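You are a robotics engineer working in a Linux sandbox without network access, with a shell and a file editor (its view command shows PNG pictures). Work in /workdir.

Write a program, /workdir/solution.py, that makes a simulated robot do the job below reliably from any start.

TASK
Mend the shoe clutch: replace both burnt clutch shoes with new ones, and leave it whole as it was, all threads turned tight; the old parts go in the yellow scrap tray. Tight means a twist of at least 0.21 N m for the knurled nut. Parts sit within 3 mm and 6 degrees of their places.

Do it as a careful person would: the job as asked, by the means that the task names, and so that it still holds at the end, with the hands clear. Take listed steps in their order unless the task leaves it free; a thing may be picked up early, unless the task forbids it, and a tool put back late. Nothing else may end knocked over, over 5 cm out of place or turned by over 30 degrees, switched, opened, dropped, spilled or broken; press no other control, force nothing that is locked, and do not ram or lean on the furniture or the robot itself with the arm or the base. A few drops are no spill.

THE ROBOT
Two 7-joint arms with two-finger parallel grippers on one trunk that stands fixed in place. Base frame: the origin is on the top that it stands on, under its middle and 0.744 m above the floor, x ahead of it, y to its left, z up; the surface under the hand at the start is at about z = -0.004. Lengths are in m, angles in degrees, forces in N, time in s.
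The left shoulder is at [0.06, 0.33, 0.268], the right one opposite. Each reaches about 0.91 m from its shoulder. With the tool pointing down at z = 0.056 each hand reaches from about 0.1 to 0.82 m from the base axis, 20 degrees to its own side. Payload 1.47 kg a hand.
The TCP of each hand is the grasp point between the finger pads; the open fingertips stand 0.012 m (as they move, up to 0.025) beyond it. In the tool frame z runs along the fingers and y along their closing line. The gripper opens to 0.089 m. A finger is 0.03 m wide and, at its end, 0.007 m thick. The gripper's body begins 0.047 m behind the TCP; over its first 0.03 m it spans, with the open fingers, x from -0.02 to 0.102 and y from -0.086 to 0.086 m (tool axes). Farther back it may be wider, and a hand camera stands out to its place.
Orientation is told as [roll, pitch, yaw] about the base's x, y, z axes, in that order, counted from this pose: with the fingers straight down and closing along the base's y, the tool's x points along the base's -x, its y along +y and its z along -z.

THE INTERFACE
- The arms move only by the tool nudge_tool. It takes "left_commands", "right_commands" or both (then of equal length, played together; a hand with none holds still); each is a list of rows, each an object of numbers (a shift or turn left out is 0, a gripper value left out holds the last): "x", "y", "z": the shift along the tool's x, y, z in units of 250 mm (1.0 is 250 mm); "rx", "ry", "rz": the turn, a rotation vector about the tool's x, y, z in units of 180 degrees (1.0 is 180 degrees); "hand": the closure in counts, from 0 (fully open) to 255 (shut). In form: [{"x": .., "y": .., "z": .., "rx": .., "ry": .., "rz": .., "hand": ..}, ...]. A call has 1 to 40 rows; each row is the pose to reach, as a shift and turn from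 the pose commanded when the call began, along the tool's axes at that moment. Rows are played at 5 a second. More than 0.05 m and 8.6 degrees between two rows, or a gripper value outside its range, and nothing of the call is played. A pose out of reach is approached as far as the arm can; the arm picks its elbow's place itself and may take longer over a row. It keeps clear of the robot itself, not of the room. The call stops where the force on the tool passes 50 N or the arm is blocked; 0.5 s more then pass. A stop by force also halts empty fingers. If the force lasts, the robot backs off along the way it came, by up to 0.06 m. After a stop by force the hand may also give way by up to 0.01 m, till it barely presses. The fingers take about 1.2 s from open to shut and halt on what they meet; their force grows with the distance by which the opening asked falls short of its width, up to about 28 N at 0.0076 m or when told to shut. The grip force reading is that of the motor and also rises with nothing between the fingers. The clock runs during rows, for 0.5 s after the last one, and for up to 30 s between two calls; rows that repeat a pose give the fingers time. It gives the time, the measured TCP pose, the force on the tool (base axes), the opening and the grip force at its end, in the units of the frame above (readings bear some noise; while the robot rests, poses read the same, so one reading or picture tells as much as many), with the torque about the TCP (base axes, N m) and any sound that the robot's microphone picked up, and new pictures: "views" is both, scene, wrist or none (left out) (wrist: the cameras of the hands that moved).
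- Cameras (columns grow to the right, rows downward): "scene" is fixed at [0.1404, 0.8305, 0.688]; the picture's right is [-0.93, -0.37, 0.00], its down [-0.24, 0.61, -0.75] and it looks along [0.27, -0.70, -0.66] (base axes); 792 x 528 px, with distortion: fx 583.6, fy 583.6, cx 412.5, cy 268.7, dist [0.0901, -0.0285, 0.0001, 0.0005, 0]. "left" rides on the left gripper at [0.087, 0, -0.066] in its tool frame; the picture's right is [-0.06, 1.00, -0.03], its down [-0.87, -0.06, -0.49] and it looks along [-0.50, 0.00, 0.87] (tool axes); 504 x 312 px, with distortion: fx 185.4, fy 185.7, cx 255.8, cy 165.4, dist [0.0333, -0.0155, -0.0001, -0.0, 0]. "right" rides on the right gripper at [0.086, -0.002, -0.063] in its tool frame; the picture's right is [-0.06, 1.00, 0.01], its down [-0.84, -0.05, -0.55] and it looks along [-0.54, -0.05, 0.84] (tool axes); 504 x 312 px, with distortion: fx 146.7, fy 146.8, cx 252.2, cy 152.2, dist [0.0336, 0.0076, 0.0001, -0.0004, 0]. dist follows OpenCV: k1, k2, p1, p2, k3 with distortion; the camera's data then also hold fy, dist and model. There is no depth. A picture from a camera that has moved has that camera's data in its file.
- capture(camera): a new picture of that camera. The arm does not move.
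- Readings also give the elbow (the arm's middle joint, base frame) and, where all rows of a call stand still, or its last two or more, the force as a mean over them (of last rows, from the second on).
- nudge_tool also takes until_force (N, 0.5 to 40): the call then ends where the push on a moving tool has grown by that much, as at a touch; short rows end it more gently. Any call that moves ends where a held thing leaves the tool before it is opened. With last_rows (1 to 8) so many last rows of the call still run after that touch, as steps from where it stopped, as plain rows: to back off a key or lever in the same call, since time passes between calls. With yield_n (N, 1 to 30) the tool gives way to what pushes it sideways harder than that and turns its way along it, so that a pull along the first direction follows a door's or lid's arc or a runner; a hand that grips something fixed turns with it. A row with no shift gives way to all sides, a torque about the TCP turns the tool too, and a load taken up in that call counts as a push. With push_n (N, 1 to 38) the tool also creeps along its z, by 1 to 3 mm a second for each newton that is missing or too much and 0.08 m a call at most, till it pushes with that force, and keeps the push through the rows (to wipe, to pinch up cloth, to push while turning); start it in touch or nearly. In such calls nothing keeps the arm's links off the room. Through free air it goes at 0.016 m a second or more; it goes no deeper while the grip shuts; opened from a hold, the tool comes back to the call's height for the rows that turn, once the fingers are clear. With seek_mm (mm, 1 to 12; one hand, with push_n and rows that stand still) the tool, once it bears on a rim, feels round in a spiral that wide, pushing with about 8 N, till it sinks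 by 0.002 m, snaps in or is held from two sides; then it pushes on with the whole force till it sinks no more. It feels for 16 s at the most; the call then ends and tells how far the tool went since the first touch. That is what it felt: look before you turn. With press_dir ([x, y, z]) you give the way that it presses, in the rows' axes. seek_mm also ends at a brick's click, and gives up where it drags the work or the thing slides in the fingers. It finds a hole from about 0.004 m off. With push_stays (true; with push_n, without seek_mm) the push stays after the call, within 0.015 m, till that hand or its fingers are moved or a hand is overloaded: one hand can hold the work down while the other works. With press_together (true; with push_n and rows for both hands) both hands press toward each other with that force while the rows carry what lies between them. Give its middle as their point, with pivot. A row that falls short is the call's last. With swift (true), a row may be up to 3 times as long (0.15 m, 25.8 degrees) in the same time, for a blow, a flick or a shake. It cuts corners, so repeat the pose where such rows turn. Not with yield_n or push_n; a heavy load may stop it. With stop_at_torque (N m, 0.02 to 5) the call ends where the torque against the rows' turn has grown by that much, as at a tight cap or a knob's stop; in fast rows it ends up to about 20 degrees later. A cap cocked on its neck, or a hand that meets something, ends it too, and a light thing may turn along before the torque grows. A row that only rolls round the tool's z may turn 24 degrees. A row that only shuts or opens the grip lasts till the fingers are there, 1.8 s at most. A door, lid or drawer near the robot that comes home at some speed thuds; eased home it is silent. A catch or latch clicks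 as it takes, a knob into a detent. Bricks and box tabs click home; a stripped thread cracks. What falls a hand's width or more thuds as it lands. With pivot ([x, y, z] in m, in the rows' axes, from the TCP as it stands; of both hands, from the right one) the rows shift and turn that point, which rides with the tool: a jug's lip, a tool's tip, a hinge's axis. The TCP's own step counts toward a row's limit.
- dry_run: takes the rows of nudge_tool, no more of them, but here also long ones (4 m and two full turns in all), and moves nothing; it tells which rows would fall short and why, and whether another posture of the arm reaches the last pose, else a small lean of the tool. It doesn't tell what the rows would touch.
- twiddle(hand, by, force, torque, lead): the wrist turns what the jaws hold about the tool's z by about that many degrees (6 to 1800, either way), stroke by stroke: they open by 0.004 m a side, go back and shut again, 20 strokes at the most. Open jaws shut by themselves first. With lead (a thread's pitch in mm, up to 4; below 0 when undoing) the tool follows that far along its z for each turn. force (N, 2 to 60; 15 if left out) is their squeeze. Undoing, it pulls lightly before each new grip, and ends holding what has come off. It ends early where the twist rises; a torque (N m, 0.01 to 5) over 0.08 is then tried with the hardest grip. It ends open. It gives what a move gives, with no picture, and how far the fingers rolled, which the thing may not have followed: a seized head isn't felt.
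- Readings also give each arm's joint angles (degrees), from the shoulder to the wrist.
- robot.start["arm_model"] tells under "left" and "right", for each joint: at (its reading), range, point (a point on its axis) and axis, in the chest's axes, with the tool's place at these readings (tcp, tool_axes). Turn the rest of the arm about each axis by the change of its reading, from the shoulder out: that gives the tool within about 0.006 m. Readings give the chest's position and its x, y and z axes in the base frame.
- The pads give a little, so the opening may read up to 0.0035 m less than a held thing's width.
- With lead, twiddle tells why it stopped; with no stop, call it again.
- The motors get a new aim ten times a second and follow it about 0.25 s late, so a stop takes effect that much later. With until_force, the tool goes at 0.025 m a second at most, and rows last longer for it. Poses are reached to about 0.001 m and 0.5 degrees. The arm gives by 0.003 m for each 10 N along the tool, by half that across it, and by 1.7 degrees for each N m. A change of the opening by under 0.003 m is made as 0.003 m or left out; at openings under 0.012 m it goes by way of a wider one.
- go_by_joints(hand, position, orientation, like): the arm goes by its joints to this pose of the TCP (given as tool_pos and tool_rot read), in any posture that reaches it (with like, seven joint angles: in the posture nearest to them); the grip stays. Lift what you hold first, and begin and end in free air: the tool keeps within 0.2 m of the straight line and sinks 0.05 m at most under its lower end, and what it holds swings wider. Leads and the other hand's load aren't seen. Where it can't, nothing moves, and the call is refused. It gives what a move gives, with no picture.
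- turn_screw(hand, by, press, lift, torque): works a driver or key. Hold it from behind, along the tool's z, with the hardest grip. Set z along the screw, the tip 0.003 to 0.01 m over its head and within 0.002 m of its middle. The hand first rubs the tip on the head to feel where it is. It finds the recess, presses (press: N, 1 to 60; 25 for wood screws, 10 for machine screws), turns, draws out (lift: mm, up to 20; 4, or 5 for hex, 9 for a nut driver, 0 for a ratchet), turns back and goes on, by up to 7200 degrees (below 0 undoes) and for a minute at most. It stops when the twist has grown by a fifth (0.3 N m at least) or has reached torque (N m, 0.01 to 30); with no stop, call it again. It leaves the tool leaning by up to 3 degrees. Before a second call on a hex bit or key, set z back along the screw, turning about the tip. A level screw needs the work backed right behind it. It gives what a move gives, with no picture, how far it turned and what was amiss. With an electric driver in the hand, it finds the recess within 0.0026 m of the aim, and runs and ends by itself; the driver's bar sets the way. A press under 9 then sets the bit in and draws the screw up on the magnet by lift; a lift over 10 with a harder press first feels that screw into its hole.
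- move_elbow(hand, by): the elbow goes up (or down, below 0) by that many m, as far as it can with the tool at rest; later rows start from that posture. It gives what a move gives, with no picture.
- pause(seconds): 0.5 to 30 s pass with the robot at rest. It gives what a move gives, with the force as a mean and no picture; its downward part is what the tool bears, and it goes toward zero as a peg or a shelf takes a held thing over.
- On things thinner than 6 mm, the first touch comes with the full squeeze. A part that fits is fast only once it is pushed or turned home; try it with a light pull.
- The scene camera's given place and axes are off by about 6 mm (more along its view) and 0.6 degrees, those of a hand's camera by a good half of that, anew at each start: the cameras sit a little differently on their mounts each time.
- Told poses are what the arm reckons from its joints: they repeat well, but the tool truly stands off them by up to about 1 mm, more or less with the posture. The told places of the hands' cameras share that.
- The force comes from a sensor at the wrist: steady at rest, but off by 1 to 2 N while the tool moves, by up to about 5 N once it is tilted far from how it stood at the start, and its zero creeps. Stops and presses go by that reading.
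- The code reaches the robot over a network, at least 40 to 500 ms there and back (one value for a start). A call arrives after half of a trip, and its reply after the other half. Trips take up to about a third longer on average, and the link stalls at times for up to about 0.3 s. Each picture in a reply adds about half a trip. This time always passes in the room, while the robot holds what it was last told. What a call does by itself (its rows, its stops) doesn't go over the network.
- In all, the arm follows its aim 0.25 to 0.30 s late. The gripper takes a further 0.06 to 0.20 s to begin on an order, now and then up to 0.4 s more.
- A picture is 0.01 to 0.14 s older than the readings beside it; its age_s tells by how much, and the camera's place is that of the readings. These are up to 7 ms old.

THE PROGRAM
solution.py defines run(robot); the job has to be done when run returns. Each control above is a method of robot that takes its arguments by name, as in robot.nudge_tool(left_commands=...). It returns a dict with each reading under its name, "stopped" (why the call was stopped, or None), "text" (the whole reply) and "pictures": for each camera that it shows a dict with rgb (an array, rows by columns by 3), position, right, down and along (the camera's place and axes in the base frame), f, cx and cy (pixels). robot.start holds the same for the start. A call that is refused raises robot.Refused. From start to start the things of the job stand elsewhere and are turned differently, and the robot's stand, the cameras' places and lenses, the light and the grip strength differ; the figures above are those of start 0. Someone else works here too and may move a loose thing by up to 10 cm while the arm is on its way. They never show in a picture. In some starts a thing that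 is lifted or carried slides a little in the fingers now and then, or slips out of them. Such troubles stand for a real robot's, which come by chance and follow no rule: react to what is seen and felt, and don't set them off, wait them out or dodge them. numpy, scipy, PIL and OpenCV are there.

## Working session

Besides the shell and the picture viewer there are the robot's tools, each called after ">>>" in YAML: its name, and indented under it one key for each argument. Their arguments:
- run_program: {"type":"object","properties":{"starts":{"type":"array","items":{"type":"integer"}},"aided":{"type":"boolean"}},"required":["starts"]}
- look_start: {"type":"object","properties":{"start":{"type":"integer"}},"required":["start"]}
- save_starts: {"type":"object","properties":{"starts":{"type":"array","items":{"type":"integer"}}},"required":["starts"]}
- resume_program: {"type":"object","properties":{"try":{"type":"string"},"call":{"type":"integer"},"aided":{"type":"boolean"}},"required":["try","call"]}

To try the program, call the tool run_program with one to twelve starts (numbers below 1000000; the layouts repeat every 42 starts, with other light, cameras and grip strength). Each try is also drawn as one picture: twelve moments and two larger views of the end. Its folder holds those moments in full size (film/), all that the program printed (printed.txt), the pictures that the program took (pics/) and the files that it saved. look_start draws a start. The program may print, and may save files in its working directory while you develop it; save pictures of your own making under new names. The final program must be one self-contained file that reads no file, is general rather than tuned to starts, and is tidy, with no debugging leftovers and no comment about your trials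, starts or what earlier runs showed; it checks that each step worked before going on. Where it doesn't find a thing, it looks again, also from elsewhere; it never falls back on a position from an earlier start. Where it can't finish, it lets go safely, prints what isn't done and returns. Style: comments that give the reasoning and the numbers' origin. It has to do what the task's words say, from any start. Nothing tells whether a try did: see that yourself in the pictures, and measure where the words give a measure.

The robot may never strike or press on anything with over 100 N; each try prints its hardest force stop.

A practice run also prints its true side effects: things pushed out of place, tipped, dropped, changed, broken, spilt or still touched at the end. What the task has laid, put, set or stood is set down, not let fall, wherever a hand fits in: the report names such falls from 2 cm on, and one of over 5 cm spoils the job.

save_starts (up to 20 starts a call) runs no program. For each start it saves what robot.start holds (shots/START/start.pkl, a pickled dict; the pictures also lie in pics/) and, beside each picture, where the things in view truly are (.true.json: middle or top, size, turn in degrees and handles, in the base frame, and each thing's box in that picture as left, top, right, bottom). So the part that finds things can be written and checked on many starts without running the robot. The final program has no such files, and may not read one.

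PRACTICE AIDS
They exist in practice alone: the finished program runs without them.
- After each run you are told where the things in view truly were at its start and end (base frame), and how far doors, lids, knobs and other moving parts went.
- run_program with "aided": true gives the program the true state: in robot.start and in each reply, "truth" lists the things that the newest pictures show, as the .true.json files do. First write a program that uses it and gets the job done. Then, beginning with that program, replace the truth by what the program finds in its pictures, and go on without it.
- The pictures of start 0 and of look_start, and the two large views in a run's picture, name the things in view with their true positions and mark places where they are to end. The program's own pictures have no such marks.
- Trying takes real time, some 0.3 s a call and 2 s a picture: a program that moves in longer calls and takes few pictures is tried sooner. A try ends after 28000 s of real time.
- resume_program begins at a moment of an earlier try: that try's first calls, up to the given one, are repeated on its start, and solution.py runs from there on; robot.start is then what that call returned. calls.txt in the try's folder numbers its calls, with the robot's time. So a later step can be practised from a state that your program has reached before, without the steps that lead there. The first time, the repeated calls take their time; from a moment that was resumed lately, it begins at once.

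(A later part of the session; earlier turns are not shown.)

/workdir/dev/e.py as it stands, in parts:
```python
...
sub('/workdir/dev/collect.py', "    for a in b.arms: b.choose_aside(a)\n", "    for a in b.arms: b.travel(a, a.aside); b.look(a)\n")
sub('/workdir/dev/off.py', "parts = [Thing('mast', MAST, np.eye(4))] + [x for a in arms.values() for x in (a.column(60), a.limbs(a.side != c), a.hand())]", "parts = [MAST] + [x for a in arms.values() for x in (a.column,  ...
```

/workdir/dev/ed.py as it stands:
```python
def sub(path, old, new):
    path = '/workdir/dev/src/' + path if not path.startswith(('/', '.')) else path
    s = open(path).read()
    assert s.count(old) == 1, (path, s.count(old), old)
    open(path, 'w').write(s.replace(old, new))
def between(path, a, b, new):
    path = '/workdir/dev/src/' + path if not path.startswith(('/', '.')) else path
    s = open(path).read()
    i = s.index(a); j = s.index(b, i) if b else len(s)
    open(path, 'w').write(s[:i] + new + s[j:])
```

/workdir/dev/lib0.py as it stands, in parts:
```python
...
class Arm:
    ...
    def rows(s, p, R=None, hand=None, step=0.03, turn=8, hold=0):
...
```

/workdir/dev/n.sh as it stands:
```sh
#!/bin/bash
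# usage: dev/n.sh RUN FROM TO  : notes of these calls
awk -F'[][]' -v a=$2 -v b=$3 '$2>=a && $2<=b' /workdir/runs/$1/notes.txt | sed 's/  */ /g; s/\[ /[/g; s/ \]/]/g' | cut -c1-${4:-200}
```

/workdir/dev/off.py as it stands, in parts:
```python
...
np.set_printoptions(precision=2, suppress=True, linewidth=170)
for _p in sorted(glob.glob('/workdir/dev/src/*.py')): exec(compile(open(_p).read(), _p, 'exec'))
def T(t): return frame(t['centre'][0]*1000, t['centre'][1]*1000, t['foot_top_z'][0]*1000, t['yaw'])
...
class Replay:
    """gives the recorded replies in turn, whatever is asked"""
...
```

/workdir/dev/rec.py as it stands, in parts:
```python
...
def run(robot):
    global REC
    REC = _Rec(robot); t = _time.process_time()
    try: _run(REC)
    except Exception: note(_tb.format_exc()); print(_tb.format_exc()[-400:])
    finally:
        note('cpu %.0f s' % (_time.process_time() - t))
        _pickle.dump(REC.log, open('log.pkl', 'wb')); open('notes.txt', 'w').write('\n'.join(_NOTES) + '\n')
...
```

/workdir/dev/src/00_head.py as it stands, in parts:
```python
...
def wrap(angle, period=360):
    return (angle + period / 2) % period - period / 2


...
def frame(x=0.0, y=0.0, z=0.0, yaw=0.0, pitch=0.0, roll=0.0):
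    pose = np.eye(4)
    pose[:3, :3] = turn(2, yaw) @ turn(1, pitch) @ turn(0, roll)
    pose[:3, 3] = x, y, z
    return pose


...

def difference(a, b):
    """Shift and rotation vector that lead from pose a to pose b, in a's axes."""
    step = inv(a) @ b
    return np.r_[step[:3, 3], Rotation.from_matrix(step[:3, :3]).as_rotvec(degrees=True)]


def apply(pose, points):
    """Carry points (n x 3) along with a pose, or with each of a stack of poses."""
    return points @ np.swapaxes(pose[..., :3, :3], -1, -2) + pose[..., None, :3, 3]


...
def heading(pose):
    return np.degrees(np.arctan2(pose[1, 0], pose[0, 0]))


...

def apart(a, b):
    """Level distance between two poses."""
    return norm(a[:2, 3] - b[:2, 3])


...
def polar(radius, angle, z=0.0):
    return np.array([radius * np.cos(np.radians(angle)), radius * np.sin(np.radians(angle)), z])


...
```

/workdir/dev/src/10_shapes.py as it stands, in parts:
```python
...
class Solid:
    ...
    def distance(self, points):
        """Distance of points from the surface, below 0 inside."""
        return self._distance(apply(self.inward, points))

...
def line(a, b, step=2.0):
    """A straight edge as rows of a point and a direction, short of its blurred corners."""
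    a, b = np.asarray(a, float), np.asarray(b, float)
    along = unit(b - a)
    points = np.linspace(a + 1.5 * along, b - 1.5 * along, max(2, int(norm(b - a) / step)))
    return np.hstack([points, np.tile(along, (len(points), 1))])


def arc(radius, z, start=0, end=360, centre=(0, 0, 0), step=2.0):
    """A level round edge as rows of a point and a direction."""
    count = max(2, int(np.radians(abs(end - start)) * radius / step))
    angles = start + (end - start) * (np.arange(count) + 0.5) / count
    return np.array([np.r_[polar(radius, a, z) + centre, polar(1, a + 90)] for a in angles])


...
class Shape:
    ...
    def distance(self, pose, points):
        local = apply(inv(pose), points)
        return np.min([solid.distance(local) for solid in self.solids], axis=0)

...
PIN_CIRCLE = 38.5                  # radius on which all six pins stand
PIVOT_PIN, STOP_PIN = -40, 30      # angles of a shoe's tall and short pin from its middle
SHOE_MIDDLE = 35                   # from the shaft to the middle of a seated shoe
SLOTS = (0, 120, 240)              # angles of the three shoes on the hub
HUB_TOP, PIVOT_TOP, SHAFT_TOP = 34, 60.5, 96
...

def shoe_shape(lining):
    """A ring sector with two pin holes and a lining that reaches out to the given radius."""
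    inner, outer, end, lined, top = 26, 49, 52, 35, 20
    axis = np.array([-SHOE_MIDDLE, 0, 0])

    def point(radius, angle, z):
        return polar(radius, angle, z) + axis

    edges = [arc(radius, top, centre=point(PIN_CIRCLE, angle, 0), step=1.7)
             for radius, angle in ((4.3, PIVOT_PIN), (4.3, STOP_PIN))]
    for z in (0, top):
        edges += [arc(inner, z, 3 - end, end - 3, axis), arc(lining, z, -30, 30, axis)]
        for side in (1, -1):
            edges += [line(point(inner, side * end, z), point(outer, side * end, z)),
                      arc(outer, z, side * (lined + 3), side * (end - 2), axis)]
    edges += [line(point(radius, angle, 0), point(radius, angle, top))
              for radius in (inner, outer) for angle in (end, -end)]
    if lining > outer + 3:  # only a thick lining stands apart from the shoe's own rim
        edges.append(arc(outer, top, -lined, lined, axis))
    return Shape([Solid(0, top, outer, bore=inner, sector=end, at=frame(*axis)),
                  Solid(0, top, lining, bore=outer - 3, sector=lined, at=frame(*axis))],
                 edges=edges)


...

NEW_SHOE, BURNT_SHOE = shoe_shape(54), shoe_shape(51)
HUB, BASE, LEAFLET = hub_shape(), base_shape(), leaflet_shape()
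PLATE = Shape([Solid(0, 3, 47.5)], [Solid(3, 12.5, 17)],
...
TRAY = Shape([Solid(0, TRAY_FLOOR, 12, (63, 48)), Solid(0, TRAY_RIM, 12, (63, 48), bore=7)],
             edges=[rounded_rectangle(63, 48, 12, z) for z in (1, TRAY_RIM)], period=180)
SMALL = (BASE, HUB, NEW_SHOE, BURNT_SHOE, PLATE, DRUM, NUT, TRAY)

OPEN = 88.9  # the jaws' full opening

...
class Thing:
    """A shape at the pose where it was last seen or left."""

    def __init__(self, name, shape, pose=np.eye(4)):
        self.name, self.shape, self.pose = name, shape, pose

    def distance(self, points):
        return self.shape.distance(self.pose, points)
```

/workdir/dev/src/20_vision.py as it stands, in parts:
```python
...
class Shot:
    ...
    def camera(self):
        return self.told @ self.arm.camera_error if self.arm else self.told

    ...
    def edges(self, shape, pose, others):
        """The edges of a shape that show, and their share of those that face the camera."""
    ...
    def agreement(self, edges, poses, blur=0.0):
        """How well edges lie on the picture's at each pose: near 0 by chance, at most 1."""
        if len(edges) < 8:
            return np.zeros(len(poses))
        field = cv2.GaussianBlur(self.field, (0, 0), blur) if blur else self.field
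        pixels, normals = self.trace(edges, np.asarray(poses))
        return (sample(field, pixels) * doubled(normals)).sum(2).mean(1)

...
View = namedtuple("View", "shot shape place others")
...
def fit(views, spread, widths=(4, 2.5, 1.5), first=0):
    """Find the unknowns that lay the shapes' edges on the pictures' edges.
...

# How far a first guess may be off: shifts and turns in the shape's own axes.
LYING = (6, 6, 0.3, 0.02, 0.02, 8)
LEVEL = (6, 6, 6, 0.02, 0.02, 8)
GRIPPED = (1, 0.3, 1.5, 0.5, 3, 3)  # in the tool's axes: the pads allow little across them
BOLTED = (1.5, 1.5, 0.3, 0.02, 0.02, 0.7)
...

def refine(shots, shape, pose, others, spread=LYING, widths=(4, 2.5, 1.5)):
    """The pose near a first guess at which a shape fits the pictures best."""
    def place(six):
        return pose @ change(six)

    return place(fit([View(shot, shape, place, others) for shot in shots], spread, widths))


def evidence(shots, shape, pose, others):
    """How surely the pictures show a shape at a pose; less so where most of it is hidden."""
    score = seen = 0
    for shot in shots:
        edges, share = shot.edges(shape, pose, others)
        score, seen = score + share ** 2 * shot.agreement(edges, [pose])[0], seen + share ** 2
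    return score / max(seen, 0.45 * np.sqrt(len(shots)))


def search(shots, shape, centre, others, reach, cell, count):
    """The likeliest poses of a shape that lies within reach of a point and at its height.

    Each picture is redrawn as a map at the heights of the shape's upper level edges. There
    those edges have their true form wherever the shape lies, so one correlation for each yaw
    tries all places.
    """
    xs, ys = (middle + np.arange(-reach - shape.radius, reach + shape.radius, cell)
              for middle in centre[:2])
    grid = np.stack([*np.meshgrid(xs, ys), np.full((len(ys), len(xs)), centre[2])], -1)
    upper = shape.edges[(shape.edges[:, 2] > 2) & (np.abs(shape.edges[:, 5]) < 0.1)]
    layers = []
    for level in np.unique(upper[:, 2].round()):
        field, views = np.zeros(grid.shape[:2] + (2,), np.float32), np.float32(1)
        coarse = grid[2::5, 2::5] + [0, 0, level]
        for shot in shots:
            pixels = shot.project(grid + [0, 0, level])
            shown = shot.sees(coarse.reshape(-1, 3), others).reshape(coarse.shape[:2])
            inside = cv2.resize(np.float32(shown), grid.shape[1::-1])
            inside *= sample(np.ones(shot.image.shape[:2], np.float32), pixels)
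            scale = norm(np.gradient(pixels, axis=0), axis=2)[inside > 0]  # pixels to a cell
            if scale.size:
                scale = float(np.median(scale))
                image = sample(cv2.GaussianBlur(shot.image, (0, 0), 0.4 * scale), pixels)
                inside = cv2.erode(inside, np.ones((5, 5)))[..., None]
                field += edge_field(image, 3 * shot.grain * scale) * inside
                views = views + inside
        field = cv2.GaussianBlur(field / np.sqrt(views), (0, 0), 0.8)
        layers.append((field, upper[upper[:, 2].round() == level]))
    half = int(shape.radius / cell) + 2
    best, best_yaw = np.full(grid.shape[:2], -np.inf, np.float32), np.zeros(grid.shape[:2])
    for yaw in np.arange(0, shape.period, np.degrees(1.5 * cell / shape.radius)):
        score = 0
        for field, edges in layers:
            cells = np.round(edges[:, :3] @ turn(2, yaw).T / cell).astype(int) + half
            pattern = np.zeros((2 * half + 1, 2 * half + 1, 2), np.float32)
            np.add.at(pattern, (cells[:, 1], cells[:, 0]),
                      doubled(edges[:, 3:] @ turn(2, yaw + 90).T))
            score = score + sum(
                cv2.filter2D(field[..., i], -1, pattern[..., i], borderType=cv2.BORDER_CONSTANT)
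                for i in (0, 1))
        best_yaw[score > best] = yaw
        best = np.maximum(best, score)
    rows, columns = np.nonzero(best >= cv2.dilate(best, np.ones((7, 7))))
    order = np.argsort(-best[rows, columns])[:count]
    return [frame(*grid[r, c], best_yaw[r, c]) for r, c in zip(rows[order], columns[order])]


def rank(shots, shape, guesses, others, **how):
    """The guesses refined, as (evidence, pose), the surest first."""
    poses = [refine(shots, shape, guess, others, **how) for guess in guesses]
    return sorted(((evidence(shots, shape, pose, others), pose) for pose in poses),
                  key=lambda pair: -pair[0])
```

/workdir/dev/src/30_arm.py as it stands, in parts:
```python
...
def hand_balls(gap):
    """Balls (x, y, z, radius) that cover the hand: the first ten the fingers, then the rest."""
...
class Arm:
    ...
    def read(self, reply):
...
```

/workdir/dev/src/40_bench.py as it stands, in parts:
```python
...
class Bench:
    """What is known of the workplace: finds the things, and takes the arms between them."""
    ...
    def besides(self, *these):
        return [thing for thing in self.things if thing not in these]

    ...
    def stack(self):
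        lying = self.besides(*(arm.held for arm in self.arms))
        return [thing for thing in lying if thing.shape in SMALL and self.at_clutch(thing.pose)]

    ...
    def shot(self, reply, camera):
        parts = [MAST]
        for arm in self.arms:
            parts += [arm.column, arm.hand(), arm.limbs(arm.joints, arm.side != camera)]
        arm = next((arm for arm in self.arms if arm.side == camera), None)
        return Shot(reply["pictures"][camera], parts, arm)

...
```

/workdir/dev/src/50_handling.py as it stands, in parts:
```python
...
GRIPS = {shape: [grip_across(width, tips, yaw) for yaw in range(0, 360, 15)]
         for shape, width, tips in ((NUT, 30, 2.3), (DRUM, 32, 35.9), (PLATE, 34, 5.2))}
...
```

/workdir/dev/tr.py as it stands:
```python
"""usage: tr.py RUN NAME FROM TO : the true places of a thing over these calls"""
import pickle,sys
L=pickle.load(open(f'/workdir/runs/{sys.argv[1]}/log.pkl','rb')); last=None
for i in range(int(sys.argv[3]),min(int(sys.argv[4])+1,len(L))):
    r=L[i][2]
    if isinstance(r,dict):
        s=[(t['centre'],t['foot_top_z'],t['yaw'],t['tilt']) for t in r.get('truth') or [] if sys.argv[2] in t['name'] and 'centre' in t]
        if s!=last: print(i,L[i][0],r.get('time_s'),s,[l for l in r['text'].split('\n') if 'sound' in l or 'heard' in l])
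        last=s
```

```bash
cd /workdir && for x in "024_start0 130 136" "024_start6 189 197" "025_start10 117 122" "025_start15 235 243" "025_start17 135 141" "025_start9 237 243"; do echo "== $x"; dev/n.sh $x 170; done
```

```text
== 024_start0 130 136
[130] t=309.2 realign left [-0.19 0.19 0.1] -0.19 -> [284.49 101.44 -4.66]
[130] t=309.2 track drum True [0.6 0.03 0. -0.32] ev 0.62 | true-est [-0.05 -0.49 0.74] yaw 0.3 h 47
[130] t=309.2 track nut True [0.62 0.16 0. -0.] ev 0.75 | true-est [0.61 -0.08 0.58] yaw 0.0 h 13
[130] t=309.2 track new shoe True [0.01 -0.7 0. 0.11] ev 0.74 | true-est [0.48 -0.34 0.96] yaw -0.7 h 20
[130] t=309.2 track side plate True [-0.14 0.16 0. -0.02] ev 0.96 | true-est [0.16 -1.26 0.71] yaw 0.2 h 13
[131] t=310.9 play left 2 [0.02 -0.23 -0.09 0. 0. 0.25] None {} -> z 127.40 gap 86.40 F [0.2 -0.1 0.3] T 0.01 j7 99.90 
[132] t=315.5 play left 19 [0.16 -0.06 77.69 -0.1 0. 0.15] None {'until_force': 5} -> z 50.00 gap 86.40 F [-0.1 0.1 0.3] T 0.01 j7 98.90 
[133] t=317.3 play left 3 [0. 0. 0. 0. 0. 0.] 0 {} -> z 50.30 gap 77.10 F [-0.6 0.3 2.8] T 0.01 j7 98.80 
[133] t=317.3 reached True burnt shoe left cost 23.01 [301.84 131.83 29.34]
[134] t=321.7 nudge_tool stopped in row 16 (left hand): the held thing left the tool; the commanded pose is now the measured one
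[135] t=324.1 play left 3 [0. 0. 0. 0. 0. 0.] 86 {} -> z 126.90 gap 86.40 F [0.1 0.1 0.3] T 0.00 j7 98.80 
== 024_start6 189 197
[189] t=435.4 play right 2 [-0.8 0.17 -0.49 -0. -0.2 0.04] None {} -> z 83.30 gap 46.40 F [-0.2 0. 0.1] T 0.00 j7 -103.60 
[190] t=439.2 play right 16 [0.66 -0.13 61.74 -0. -0.1 0.24] None {'until_force': 5} -> z 21.70 gap 46.40 F [-0.1 0.2 0.2] T 0.02 j7 -102.60 
[191] t=440.9 play right 3 [0. 0. 0. 0. 0. 0.] 0 {} -> z 22.10 gap 32.80 F [-0.1 0.2 0.1] T 0.01 j7 -102.40 
[191] t=440.9 reached True side plate right cost 5.49 [390.34 270.59 -8.01]
[192] t=444.2 play right 13 [-0.53 0.11 -60.99 -0. 0. -0.] None {'until_force': 12} -> z 83.10 gap 32.80 F [0. -0.1 -2.2] T 0.00 j7 -102.30 
[195] t=448.6 go_by_joints stopped (right hand): the held thing left the tool; the commanded pose is now the measured one
[196] t=450.8 play right 3 [0. 0. 0. 0. 0. 0.] 46 {} -> z 134.70 gap 46.10 F [-0.3 0.5 0.] T 0.00 j7 -96.50 
== 025_start10 117 122
[117] t=247.2 play right 2 [-0.25 0.24 0.07 0. 0.1 0.03] None {} -> z 169.40 gap 41.90 F [-0.1 0. 0.4] T 0.02 j7 -57.90 
[118] t=251.8 play right 19 [-0.31 0.3 76.49 0. -0.1 -0.07] None {'until_force': 5} -> z 92.50 gap 41.90 F [0. 0.2 0.4] T 0.03 j7 -57.70 
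[119] t=253.8 play right 3 [0. 0. 0. 0. 0. 0.] 22 {} -> z 92.90 gap 30.70 F [-0.1 -0.1 0.8] T 0.02 j7 -57.70 
[119] t=253.8 reached True drum right cost 11.79 [265.14 315.75 32.5]
[120] t=256.8 nudge_tool stopped in row 12 (right hand): the held thing left the tool; the commanded pose is now the measured one
[121] t=258.6 play right 3 [0. 0. 0. 0. 0. 0.] 44 {} -> z 145.60 gap 44.00 F [-0.1 0.1 0.2] T 0.03 j7 -57.60 
[122] t=260.3 play right 5 [0.04 -0. -23.73 -0. 0. -0.] None {'until_force': 10} -> z 169.30 gap 44.00 F [0.1 0.1 0.5] T 0.02 j7 -57.50 
== 025_start15 235 243
[236] t=581.3 track nut True [0.79 1.4 0. -0.01] ev 0.73 | true-est [0.17 0.1 0.48] yaw 0.0 tilt 0
[237] t=583.2 play right 2 [-0.94 1.31 0.26 -0.2 -0.1 -0.17] None {} -> z 86.80 gap 43.50 F [0.5 -0.4 -0.7] T 0.00 j7 40.50 
[238] t=587.3 play right 16 [-0.32 -0.76 62.36 0.5 0.1 0.03] None {'until_force': 5} -> z 23.90 gap 43.50 F [0.6 -0.6 -0.8] T -0.00 j7 40.30 
[239] t=589.4 play right 3 [0. 0. 0. 0. 0. 0.] 20 {} -> z 24.40 gap 29.60 F [0.6 -0.3 -0.5] T -0.00 j7 40.30 
[239] t=589.4 reached True nut right cost 8.16 [385.85 143.91 -2.48]
[240] t=592.9 play right 13 [0.11 -0.11 -62.53 0. -0. 0.] None {'until_force': 12} -> z 87.00 gap 29.60 F [0.5 -0.6 -1.8] T 0.01 j7 40.40 
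[241] t=594.8 go_by_joints heard: thud | stopped (right hand): the held thing left the tool; the commanded pose is now the measured one
[242] t=596.8 play right 3 [0. 0. 0. 0. 0. 0.] 42 {} -> z 133.20 gap 41.60 F [0.7 -0.4 -0.9] T -0.00 j7 39.90 
== 025_start17 135 141
[135] t=300.4 realign left [-0.02 -0.46 -0.21] -0.00 -> [223.57 270.41 -2.63]
[135] t=300.4 track drum True [-0.22 -0.59 0. -0.01] ev 0.85 | true-est [0.29 0.78 -0.51] yaw -0.1 tilt 0
[135] t=300.4 track new shoe True [-0.5 -0.71 0. -0.12] ev 0.86 | true-est [0.71 0.16 -0.52] yaw 0.5 tilt 0
[135] t=300.4 track new shoe True [-0.11 -0.15 0. 0.32] ev 0.60 | true-est [-0.31 0.32 -0.46] yaw -0.5 tilt 0
[136] t=302.5 play left 2 [0.11 0.25 -0.69 0.07 -0.1 -0.23] None {} -> z 131.50 gap 88.80 F [-0.7 0.2 -0.2] T -0.00 j7 -20.10 
[137] t=307.1 play left 19 [9.78 0.3 78.45 0.13 -0.2 0.27] None {'until_force': 5} -> z 52.10 gap 88.80 F [-0.6 0.2 -0.1] T -0.00 j7 -18.60 
[138] t=308.8 play left 3 [0. 0. 0. 0. 0. 0.] 67 {} -> z 52.30 gap 77.20 F [-0.8 0.1 2.2] T -0.02 j7 -18.60 
[138] t=308.8 reached True burnt shoe left cost 69.26 [246.3 243.8 31.37]
[139] t=311.9 nudge_tool stopped in row 13 (left hand): the held thing left the tool; the commanded pose is now the measured one
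[140] t=313.9 play left 3 [0. 0. 0. 0. 0. 0.] 86 {} -> z 112.70 gap 86.00 F [-0.4 0.1 -0.5] T -0.01 j7 -19.90 
[141] t=315.5 play left 4 [-2.24 -0.09 -17.71 -0. 0. -0.] None {'until_force': 10} -> z 130.90 gap 86.00 F [-0.6 0.1 -0.3] T -0.01 j7 -20.10 
== 025_start9 237 243
[237] t=484.4 track side plate True [0.71 1.46 0. 0.23] ev 0.82 | true-est [-0.72 -0.29 -0.84] yaw 0.1 tilt 0
[237] t=484.4 track drum False [0. 0. 0. 0.] ev 0.17 | true-est [-0.41 0.11 -0.22] yaw 0.0 tilt 0
[237] t=484.4 track nut True [1.67 -0.65 0. -0.01] ev 0.84 | true-est [0.75 -0.3 -0.22] yaw 0.0 tilt 0
[238] t=486.0 play right 2 [0.43 -1.82 -0.12 0.2 -0.2 -0.06] None {} -> z 82.50 gap 46.40 F [0.1 0. -0.4] T 0.00 j7 15.50 
[239] t=489.8 play right 16 [-0.13 0.66 61.09 -0.4 0.2 -0.06] None {'until_force': 5} -> z 21.60 gap 46.40 F [0.1 0.6 -0.1] T 0.00 j7 18.80 
[240] t=491.6 play right 3 [0. 0. 0. 0. 0. 0.] 24 {} -> z 21.60 gap 32.90 F [-0.1 0.7 -0.1] T 0.01 j7 18.70 
[240] t=491.6 reached True side plate right cost 6.88 [241.69 0.39 -8.16]
[241] t=495.1 nudge_tool stopped in row 13 (right hand): the held thing left the tool; the commanded pose is now the measured one
[242] t=496.7 play right 3 [0. 0. 0. 0. 0. 0.] 46 {} -> z 82.90 gap 46.40 F [-0.2 0.4 -0.4] T -0.01 j7 16.20 
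```

```bash
cd /workdir && grep -h "cpu" runs/025_*/notes.txt | tr '\n' ' '; cp -r dev/src dev/src_025; cat > dev/rp.py <<'E'
"""replay runs of batch 025 with their code, logging what take_stock saw"""
import re
exec(open('/workdir/dev/off.py').read().replace('dev/src/','dev/src_025/'))
out=[]
for d in sys.argv[1:]:
    R=Replay(d); old=Bench.take_stock
    def ts(s,shot,but=None):
        for t in s.besides(but, shot.arm.held, *s.stack()):
            if t.shape in SMALL and apart(t.pose, shot.arm.tool)<260:
                o=s.besides(t); sc,p=rank([shot],t.shape,[t.pose],o)[0]; e,share=shot.edges(t.shape,p,o)
                tr=[norm(np.array(x['centre'][:2])*1000-t.pose[:2,3]) for x in R.L[R.i][2].get('truth') or [] if 'centre' in x and t.name.split()[-1] in x['name']]
                out.append((d,R.i,t.name,sc,share,shot.agreement(e,[p])[0],norm(shot.camera[:3,3]-p[:3,3]),apart(p,t.pose),min(tr,default=-1),apart(t.pose,shot.arm.tool)))
        return old(s,shot,but)
    Bench.take_stock=ts
    try: run(R)
    except Replay.End as e: print(d,'end',e,len(R.L))
    Bench.take_stock=old
    pickle.dump(out,open('/workdir/dev/ts.pkl','wb'))
E
cd dev && (nohup python3 rp.py 025_start4 025_start9 025_start11 025_start12 025_start13 025_start14 025_start15 025_start16 025_start17 025_start18 > rp.txt 2>&1 &)
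cat > x1.py <<'E'
from off import *
hub=Thing('hub',HUB); P=[frame(*polar(SHOE_MIDDLE,s,HUB_TOP),s) for s in SLOTS]
sh=[Thing('s',NEW_SHOE,p) for p in P[1:]]
for g in GRIPS[NEW_SHOE][:5]:
    b=hand_balls(round(g.opening))[:10]; c=apply(P[0]@g.tool,b[:,:3])
    print(g.cost,[round((t.distance(c)-b[:,3]).min(),1) for t in [hub]+sh])
    tray=Thing('t',TRAY); o=Thing('o',BURNT_SHOE,frame(0,-24,4,90)); o2=Thing('o',BURNT_SHOE,frame(0,-24,4,-90))
    print('   ',[[round((t.distance(apply(frame(0,24,4+abs(l)/3,y,l)@g.tool,b[:,:3]))-b[:,3]).min(),1) for t in (tray,o,o2)] for y in (90,-90) for l in (0,8,-8)])
E
python3 x1.py
```

```text
[188] t=399.5 cpu 33 s [192] t=451.6 cpu 42 s [313] t=686.0 cpu 41 s [347] t=735.4 cpu 48 s [328] t=688.8 cpu 41 s [341] t=844.4 cpu 42 s [337] t=716.4 cpu 39 s [337] t=770.1 cpu 43 s [332] t=761.1 cpu 37 s [169] t=347.0 cpu 32 s [305] t=792.5 cpu 34 s [363] t=744.7 cpu 63 s 0 [np.float64(7.3), np.float64(2.7), np.float64(2.7)]
    [[np.float64(7.2), np.float64(32.3), np.float64(27.7)], [np.float64(7.9), np.float64(33.8), np.float64(29.0)], [np.float64(8.6), np.float64(31.0), np.float64(26.5)], [np.float64(7.2), np.float64(28.1), np.float64(23.7)], [np.float64(7.9), np.float64(26.9), np.float64(22.6)], [np.float64(8.6), np.float64(29.6), np.float64(25.1)]]
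30 [np.float64(9.4), np.float64(3.6), np.float64(3.6)]
    [[np.float64(6.6), np.float64(33.2), np.float64(28.5)], [np.float64(6.5), np.float64(34.9), np.float64(30.0)], [np.float64(10.8), np.float64(31.6), np.float64(27.0)], [np.float64(6.6), np.float64(27.4), np.float64(23.1)], [np.float64(7.2), np.float64(24.8), np.float64(20.7)], [np.float64(10.8), np.float64(28.8), np.float64(24.4)]]
40 [np.float64(7.8), np.float64(3.2), np.float64(3.2)]
    [[np.float64(7.6), np.float64(32.9), np.float64(28.2)], [np.float64(10.6), np.float64(34.4), np.float64(29.6)], [np.float64(9.1), np.float64(30.2), np.float64(26.0)], [np.float64(7.6), np.float64(27.7), np.float64(23.4)], [np.float64(10.9), np.float64(26.1), np.float64(21.8)], [np.float64(9.1), np.float64(29.6), np.float64(25.1)]]
70 [np.float64(11.7), np.float64(3.6), np.float64(3.6)]
    [[np.float64(6.5), np.float64(33.2), np.float64(28.5)], [np.float64(4.7), np.float64(35.3), np.float64(30.4)], [np.float64(11.0), np.float64(31.3), np.float64(26.7)], [np.float64(6.5), np.float64(26.0), np.float64(21.9)], [np.float64(7.1), np.float64(23.3), np.float64(19.2)], [np.float64(11.0), np.float64(29.3), np.float64(24.9)]]
100 [np.float64(13.6), np.float64(4.8), np.float64(4.8)]
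    [[np.float64(5.5), np.float64(34.2), np.float64(29.4)], [np.float64(2.1), np.float64(37.0), np.float64(32.0)], [np.float64(10.6), np.float64(31.8), np.float64(27.2)], [np.float64(6.7), np.float64(23.9), np.float64(19.8)], [np.float64(7.4), np.float64(21.2), np.float64(17.2)], [np.float64(11.1), np.float64(28.1), np.float64(24.2)]]
```

```bash
cd /workdir && python3 dev/tr.py 025_start15 nut 236 250; python3 dev/tr.py 025_start17 shoe 135 146 | cut -c1-400; python3 dev/tr.py 025_start9 plate 237 250; python3 - <<'E'
import pickle
L=pickle.load(open('/workdir/runs/025_start17/log.pkl','rb'))
for t in L[135][2]['truth'][:20]: print(str(t)[:260])
E
```

```text
236 capture None [([0.386, 0.144, 0.004], [-0.002, 0.011], -5.0, 0)] []
240 nudge_tool 592.9 [([0.386, 0.144, 0.067], [0.061, 0.074], -5.0, 0)] []
241 go_by_joints 594.8 [([0.386, 0.16, 0.004], [-0.002, 0.011], -12.0, 0)] ['heard: thud']
250 nudge_tool 612.5 [([0.387, 0.159, 0.066], [0.059, 0.072], -12.0, 0)] []
135 capture None [([0.306, 0.129, 0.007], [-0.003, 0.017], -8.0, 0), ([0.075, 0.182, 0.007], [-0.003, 0.017], 14.0, 0), ([0.189, 0.264, 0.041], [0.031, 0.051], -169.0, 0), ([0.245, 0.245, 0.041], [0.031, 0.051], -49.0, 0), ([0.235, 0.302, 0.041], [0.031, 0.051], 71.0, 0)] []
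139 nudge_tool 311.9 [([0.306, 0.129, 0.007], [-0.003, 0.017], -8.0, 0), ([0.075, 0.182, 0.007], [-0.003, 0.017], 14.0, 0), ([0.189, 0.264, 0.041], [0.031, 0.051], -169.0, 0), ([0.258, 0.101, 0.009], [-0.003, 0.021], 164.0, 5), ([0.235, 0.302, 0.041], [0.031, 0.051], 71.0, 0)] []
140 nudge_tool 313.9 [([0.306, 0.129, 0.007], [-0.003, 0.017], -8.0, 0), ([0.075, 0.182, 0.007], [-0.003, 0.017], 14.0, 0), ([0.189, 0.264, 0.041], [0.031, 0.051], -169.0, 0), ([0.259, 0.101, 0.007], [-0.003, 0.017], 164.0, 0), ([0.235, 0.302, 0.041], [0.031, 0.051], 71.0, 0)] []
237 capture None [([0.241, 0.0, -0.002], [-0.009, 0.004], -90.0, 0)] []
240 nudge_tool 491.6 [([0.242, -0.001, -0.002], [-0.009, 0.004], -90.0, 0)] []
241 nudge_tool 495.1 [([0.235, -0.006, -0.001], [-0.009, 0.007], -90.0, 2)] []
242 nudge_tool 496.7 [([0.234, -0.006, -0.002], [-0.009, 0.004], -90.0, 0)] []
250 nudge_tool 510.1 [([0.235, -0.007, 0.059], [0.053, 0.066], -90.0, 0)] []
{'name': 'side plate', 'centre': [0.425, 0.064, 0.004], 'size': [0.094, 0.093, 0.013], 'yaw': -70.0, 'tilt': 0, 'foot_top_z': [-0.003, 0.01]}
{'name': 'clutch drum', 'centre': [0.174, 0.099, 0.021], 'size': [0.116, 0.116, 0.047], 'yaw': -80.0, 'tilt': 0, 'foot_top_z': [-0.003, 0.045]}
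{'name': 'relined clutch shoe', 'centre': [0.306, 0.129, 0.007], 'size': [0.038, 0.077, 0.02], 'yaw': -8.0, 'tilt': 0, 'foot_top_z': [-0.003, 0.017]}
{'name': 'relined clutch shoe', 'centre': [0.075, 0.182, 0.007], 'size': [0.038, 0.077, 0.02], 'yaw': 14.0, 'tilt': 0, 'foot_top_z': [-0.003, 0.017]}
{'name': 'relined clutch shoe', 'centre': [0.189, 0.264, 0.041], 'size': [0.038, 0.077, 0.02], 'yaw': -169.0, 'tilt': 0, 'foot_top_z': [0.031, 0.051]}
{'name': 'knurled nut', 'centre': [0.35, 0.03, 0.004], 'size': [0.03, 0.029, 0.013], 'yaw': 3.0, 'tilt': 0, 'foot_top_z': [-0.003, 0.01]}
{'name': 'burnt clutch shoe', 'centre': [0.245, 0.245, 0.041], 'size': [0.035, 0.077, 0.02], 'yaw': -49.0, 'tilt': 0, 'foot_top_z': [0.031, 0.051]}
{'name': 'burnt clutch shoe', 'centre': [0.235, 0.302, 0.041], 'size': [0.035, 0.077, 0.02], 'yaw': 71.0, 'tilt': 0, 'foot_top_z': [0.031, 0.051]}
{'name': 'yellow scrap tray', 'top': [0.152, 0.539, 0.001], 'size': [0.14, 0.11], 'yaw': -96.0}
{'name': 'leaflet', 'centre': [0.47, 0.367, 0.13], 'size': [0.42, 0.193, 0.265], 'yaw': -92.0, 'tilt': 0, 'foot_top_z': [-0.003, 0.263]}
{'name': 'yellow scrap tray', 'centre': [0.152, 0.539, 0.011], 'size': [0.15, 0.12, 0.028], 'yaw': -96.0, 'tilt': 0, 'foot_top_z': [-0.003, 0.025]}
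{'name': 'wheel hood', 'centre': [0.312, -0.153, 0.069], 'size': [0.032, 0.13, 0.128], 'yaw': -124.0, 'tilt': 3, 'foot_top_z': [0.002, 0.136]}
{'name': 'peg holder', 'centre': [0.332, -0.234, 0.014], 'size': [0.15, 0.08, 0.034], 'yaw': -124.0, 'tilt': 0, 'foot_top_z': [-0.003, 0.031]}
```

```bash
cd /workdir/dev && sleep 420; cat rp.txt; python3 - <<'E'
import pickle,numpy as np
o=pickle.load(open('ts.pkl','rb')); print(len(o))
for nm in ('tray','drum','nut','side plate','new shoe','burnt shoe'):
    a=np.array([x[3:] for x in o if x[2]==nm]); ok=a[(a[:,5]<6)]
    for lo,hi in ((0,.3),(.3,.6),(.6,.85),(.85,1.01)):
        b=ok[(ok[:,1]>=lo)&(ok[:,1]<hi)]
        if len(b): print(nm,lo,len(b),'ev',np.percentile(b[:,0],[0,5,25,50]).round(2),'shift',np.percentile(b[:,4],[50,95,100]).round(1))
for x in o:
    if x[8]>=6 or (x[4]>.6 and x[3]<.45): print(x[0][9:],x[1],x[2],np.round(x[3:],2))
E
```

```text
The nut took 0.38 N m.
The clutch is mended.
025_start9 end 106 capture 364
Stopped: no hand has room to move the new shoe. Not done: fit the new shoes, put back the side plate, put back the drum, tighten the nut.
The nut took 0.38 N m.
The clutch is mended.
025_start13 end 239 go_by_joints 348
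025_start14 end 240 go_by_joints 329
Note: the nut slipped out of the fingers; looking for it.
The nut took 0.33 N m.
The clutch is mended.
The nut took 0.31 N m.
The clutch is mended.
025_start17 end 103 capture 338
The nut took 0.28 N m.
The clutch is mended.
343
tray 0 7 ev [0. 0. 0. 0.] shift [0.  2.8 3.1]
tray 0.3 8 ev [0.23 0.26 0.32 0.5 ] shift [1.4 3.  3.1]
tray 0.6 19 ev [0.63 0.76 0.86 0.88] shift [0.9 2.7 3.4]
tray 0.85 3 ev [0.89 0.89 0.91 0.94] shift [0.5 1.1 1.1]
drum 0 20 ev [0.   0.   0.   0.02] shift [0.5 1.2 1.4]
drum 0.3 8 ev [0.22 0.22 0.27 0.32] shift [0.7 0.9 0.9]
drum 0.6 9 ev [0.57 0.64 0.82 0.86] shift [0.4 0.9 0.9]
drum 0.85 10 ev [0.73 0.75 0.78 0.81] shift [0.8 1.3 1.3]
nut 0 22 ev [0. 0. 0. 0.] shift [0.  1.9 2.4]
nut 0.3 4 ev [0.15 0.18 0.33 0.42] shift [0.5 0.6 0.6]
nut 0.6 4 ev [0.69 0.7  0.73 0.79] shift [0.8 1.7 1.8]
nut 0.85 47 ev [0.43 0.67 0.73 0.77] shift [0.8 1.8 2.9]
side plate 0 4 ev [0.   0.   0.   0.01] shift [0.1 0.3 0.3]
side plate 0.3 2 ev [0.21 0.23 0.29 0.37] shift [1.1 1.1 1.1]
side plate 0.6 9 ev [0.61 0.62 0.68 0.69] shift [0.9 1.5 1.6]
side plate 0.85 13 ev [0.65 0.66 0.75 0.79] shift [0.6 0.9 1.1]
new shoe 0 37 ev [0. 0. 0. 0.] shift [0.  1.5 8.1]
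new shoe 0.3 15 ev [0.23 0.23 0.3  0.37] shift [0.6 1.2 1.5]
new shoe 0.6 17 ev [0.51 0.61 0.75 0.83] shift [0.7 1.7 1.8]
new shoe 0.85 55 ev [0.56 0.65 0.78 0.84] shift [0.7 2.  2.7]
burnt shoe 0 5 ev [0.   0.   0.   0.05] shift [0.3 0.6 0.7]
burnt shoe 0.3 3 ev [0.23 0.24 0.29 0.35] shift [0.7 1.3 1.3]
burnt shoe 0.6 2 ev [0.9  0.9  0.91 0.93] shift [1.2 1.2 1.3]
burnt shoe 0.85 7 ev [0.86 0.86 0.87 0.88] shift [0.2 0.3 0.4]
11 104 new shoe [  0.     0.     0.   276.84   0.   180.74 112.32]
11 106 new shoe [  0.     0.     0.   276.69   0.   180.74 113.54]
11 124 new shoe [  0.     0.     0.   212.23   0.   180.74 226.01]
11 126 new shoe [  0.     0.     0.   214.22   0.   180.74 226.61]
11 131 new shoe [  0.     0.     0.   211.     0.   180.74 225.59]
11 133 new shoe [  0.     0.     0.   185.91   0.   180.74 222.46]
11 138 new shoe [  0.     0.     0.   212.29   0.   180.74 226.  ]
11 140 new shoe [  0.     0.     0.   157.43   0.   180.74 217.14]
16 91 tray [6.0000e-01 5.8000e-01 7.9000e-01 1.7026e+02 9.0000e-02 2.1480e+01
 1.3579e+02]
16 98 tray [  0.37   0.42   0.92 320.34   3.59  21.52 256.47]
16 117 tray [1.6000e-01 5.5000e-01 2.4000e-01 4.0079e+02 4.8000e+00 2.1520e+01
 2.5646e+02]
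16 139 tray [6.000e-02 2.500e-01 4.000e-01 2.608e+02 2.600e+00 2.152e+01 2.272e+02]
16 145 tray [7.0000e-02 6.3000e-01 8.0000e-02 1.8809e+02 1.3900e+00 2.1520e+01
 2.7230e+01]
18 100 nut [4.3000e-01 1.0000e+00 4.3000e-01 2.4459e+02 2.4000e-01 1.3000e+00
 1.1894e+02]
```

```bash
cd /workdir/dev && python3 - <<'E'
import pickle,numpy as np
o=pickle.load(open('ts.pkl','rb'))
a=np.array([x[3:] for x in o if x[8]<6])
for lo,hi in ((.1,.2),(.2,.3),(.3,.4),(.4,.5),(.5,.6),(.6,1.1)):
    b=a[(a[:,1]>=lo)&(a[:,1]<hi)]; print(lo,len(b),np.sort(b[:,2])[:5].round(2))
E
python3 - <<'E'
import sys; sys.path.insert(0,'/workdir/dev')
from ed import *
# ---- head
sub('00_head.py','''def difference(a, b):''','''def nudged(pose, six):
    """A pose shifted, and turned about its own origin, along the base's axes; or many such."""
    six = np.asarray(six, float)
    poses = np.tile(pose, six.shape[:-1] + (1, 1))
    poses[..., :3, :3] = Rotation.from_rotvec(six[..., 3:], degrees=True).as_matrix() @ pose[:3, :3]
    poses[..., :3, 3] += six[..., :3]
    return poses


def difference(a, b):''')
sub('00_head.py','''def apart(a, b):''','''def levelled(pose):
    return frame(*pose[:3, 3], heading(pose))


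def apart(a, b):''')
# ---- shapes
between('10_shapes.py','def shoe_shape(lining):','        for side in (1, -1):\n            edges += [line(point(inner','''def shoe_shape(lining, holes):
    """A ring sector with holes at these angles, and a lining that reaches out to that radius."""
    inner, outer, end, lined, top = 26, 49, 52, 35, 20
    axis, edges = np.array([-SHOE_MIDDLE, 0, 0]), []

    def point(radius, angle, z):
        return polar(radius, angle, z) + axis

    for z in (0, top):
        edges += [arc(4.3, z, centre=point(PIN_CIRCLE, angle, 0), step=1.7) for angle in holes]
        edges += [arc(inner, z, 3 - end, end - 3, axis), arc(lining, z, -30, 30, axis)]
''')
sub('10_shapes.py','''NEW_SHOE, BURNT_SHOE = shoe_shape(54), shoe_shape(51)
''','''# A burnt shoe's holes are left out, so that it is the same with either face up.
NEW_SHOE, BURNT_SHOE = SHOES = shoe_shape(54, (PIVOT_PIN, STOP_PIN)), shoe_shape(51, ())
''')
sub('10_shapes.py','''OPEN = 88.9 ''','''# The ways in which a part may come to lie when it has fallen.
FLAT, UPSIDE_DOWN = frame(), frame(z=20, pitch=180)
ON_ENDS, ON_BACK = frame(10, 0, 19, pitch=-90), frame(-10, 0, 18, pitch=90)
LIES = {NEW_SHOE: (FLAT, ON_ENDS, ON_BACK, UPSIDE_DOWN), BURNT_SHOE: (FLAT, ON_ENDS, ON_BACK)}

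OPEN = 88.9 ''')
sub('10_shapes.py','''    """A shape at the pose where it was last seen or left."""

    def __init__(self, name, shape, pose=np.eye(4)):
        self.name, self.shape, self.pose = name, shape, pose
''','''    """A shape at the pose where it was last seen or left; seated if it is part of the clutch."""

    def __init__(self, name, shape, pose=np.eye(4), seated=False):
        self.name, self.shape, self.pose, self.seated = name, shape, pose, seated

    def seen_at(self, pose):
        """Take a new pose: of the turns that look alike, the one nearest to the last known."""
        turned = heading(inv(self.pose) @ pose)
        self.pose = pose @ frame(yaw=wrap(turned, self.shape.period) - turned)
''')
# ---- vision
between('20_vision.py','# How far a first guess may be off','GRIPPED =','''# How far a first guess may be off: shifts and turns.
LYING = (6, 6, 0.3, 0.02, 0.02, 8)
LEVEL = (6, 6, 6, 0.02, 0.02, 8)
LEANING = (6, 6, 8, 14, 14, 8)
''')
between('20_vision.py','def refine(shots','def evidence(','''def refine(shots, shape, pose, others, spread=LYING, widths=(4, 2.5, 1.5)):
    """The pose near a first guess at which a shape fits the pictures best."""
    place = functools.partial(nudged, pose)
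    return place(fit([View(shot, shape, place, others) for shot in shots], spread, widths))


def tumble(shots, shape, pose, others):
    """The same for a rough guess at a shape that leans any way: random trials close in on it."""
    chance = np.random.default_rng(0)
    middle, scatter = np.zeros(6), np.diag(LEANING) ** 2
    for blur in (3, 2.5, 2, 1.5, 1.2, 1):
        trials, score = chance.multivariate_normal(middle, scatter, 400), 0
        for shot in shots:
            edges, share = shot.edges(shape, nudged(pose, middle), others)
            score = score + share * shot.agreement(edges[::2], nudged(pose, trials), blur)
        best = trials[np.argsort(-score)[:25]]
        middle, scatter = best.mean(0), 1.3 * np.cov(best.T)
    return nudged(pose, middle)


''')
between('20_vision.py','def search(shots','        field, views = np.zeros(grid','''def search(shots, shape, pose, others, reach, cell, count):
    """The likeliest poses of a shape that is shifted by up to reach from a pose, and turned.

    Each picture is redrawn as a map at the heights of the shape's upper level edges. There
    those edges have their true form wherever the shape lies, so one correlation for each yaw
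    tries all places.
    """
    centre = pose[:3, 3]
    xs, ys = (middle + np.arange(-reach - shape.radius, reach + shape.radius, cell)
              for middle in centre[:2])
    grid = np.stack([*np.meshgrid(xs, ys), np.full((len(ys), len(xs)), centre[2])], -1)
    upper = np.hstack([part @ pose[:3, :3].T for part in np.hsplit(shape.edges, 2)])
    upper = upper[(upper[:, 2] > upper[:, 2].min() + 2) & (np.abs(upper[:, 5]) < 0.7)]
    layers = []
    for storey in np.unique(upper[:, 2] // 7):
        edges = upper[upper[:, 2] // 7 == storey]
        level = edges[:, 2].mean()
''')
sub('20_vision.py','''        field = cv2.GaussianBlur(field / np.sqrt(views), (0, 0), 0.8)
        layers.append((field, upper[upper[:, 2].round() == level]))
''','''        layers.append((cv2.GaussianBlur(field / np.sqrt(views), (0, 0), 0.8), edges))
''')
sub('20_vision.py','''    return [frame(*grid[r, c], best_yaw[r, c]) for r, c in zip(rows[order], columns[order])]''','''    return [nudged(pose, [*grid[r, c] - centre, 0, 0, best_yaw[r, c]])
            for r, c in zip(rows[order], columns[order])]''')
E
grep -n "PLATE = " -A4 src/10_shapes.py
```

```text
0.1 18 [0.03 0.46 0.57 0.79 0.84]
0.2 14 [0.7  0.7  0.71 0.75 0.88]
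0.3 12 [0.45 0.73 0.8  0.82 0.85]
0.4 12 [0.59 0.7  0.74 0.75 0.84]
0.5 16 [0.55 0.6  0.68 0.69 0.72]
0.6 195 [0.43 0.51 0.56 0.57 0.6 ]
190:PLATE = Shape([Solid(0, 3, 47.5)], [Solid(3, 12.5, 17)],
191-              [arc(47.5, 2.9, step=3), arc(16.9, 12.3, step=3), arc(8.5, 12.3)]
192-              + [arc(4.5, 2.9, centre=polar(PIN_CIRCLE, slot + PIVOT_PIN), step=1.2)
193-                 for slot in SLOTS], period=120)
194-DRUM = Shape([], [Solid(0, 33.9, 57.9), Solid(33.9, 47.6, 16)],
```

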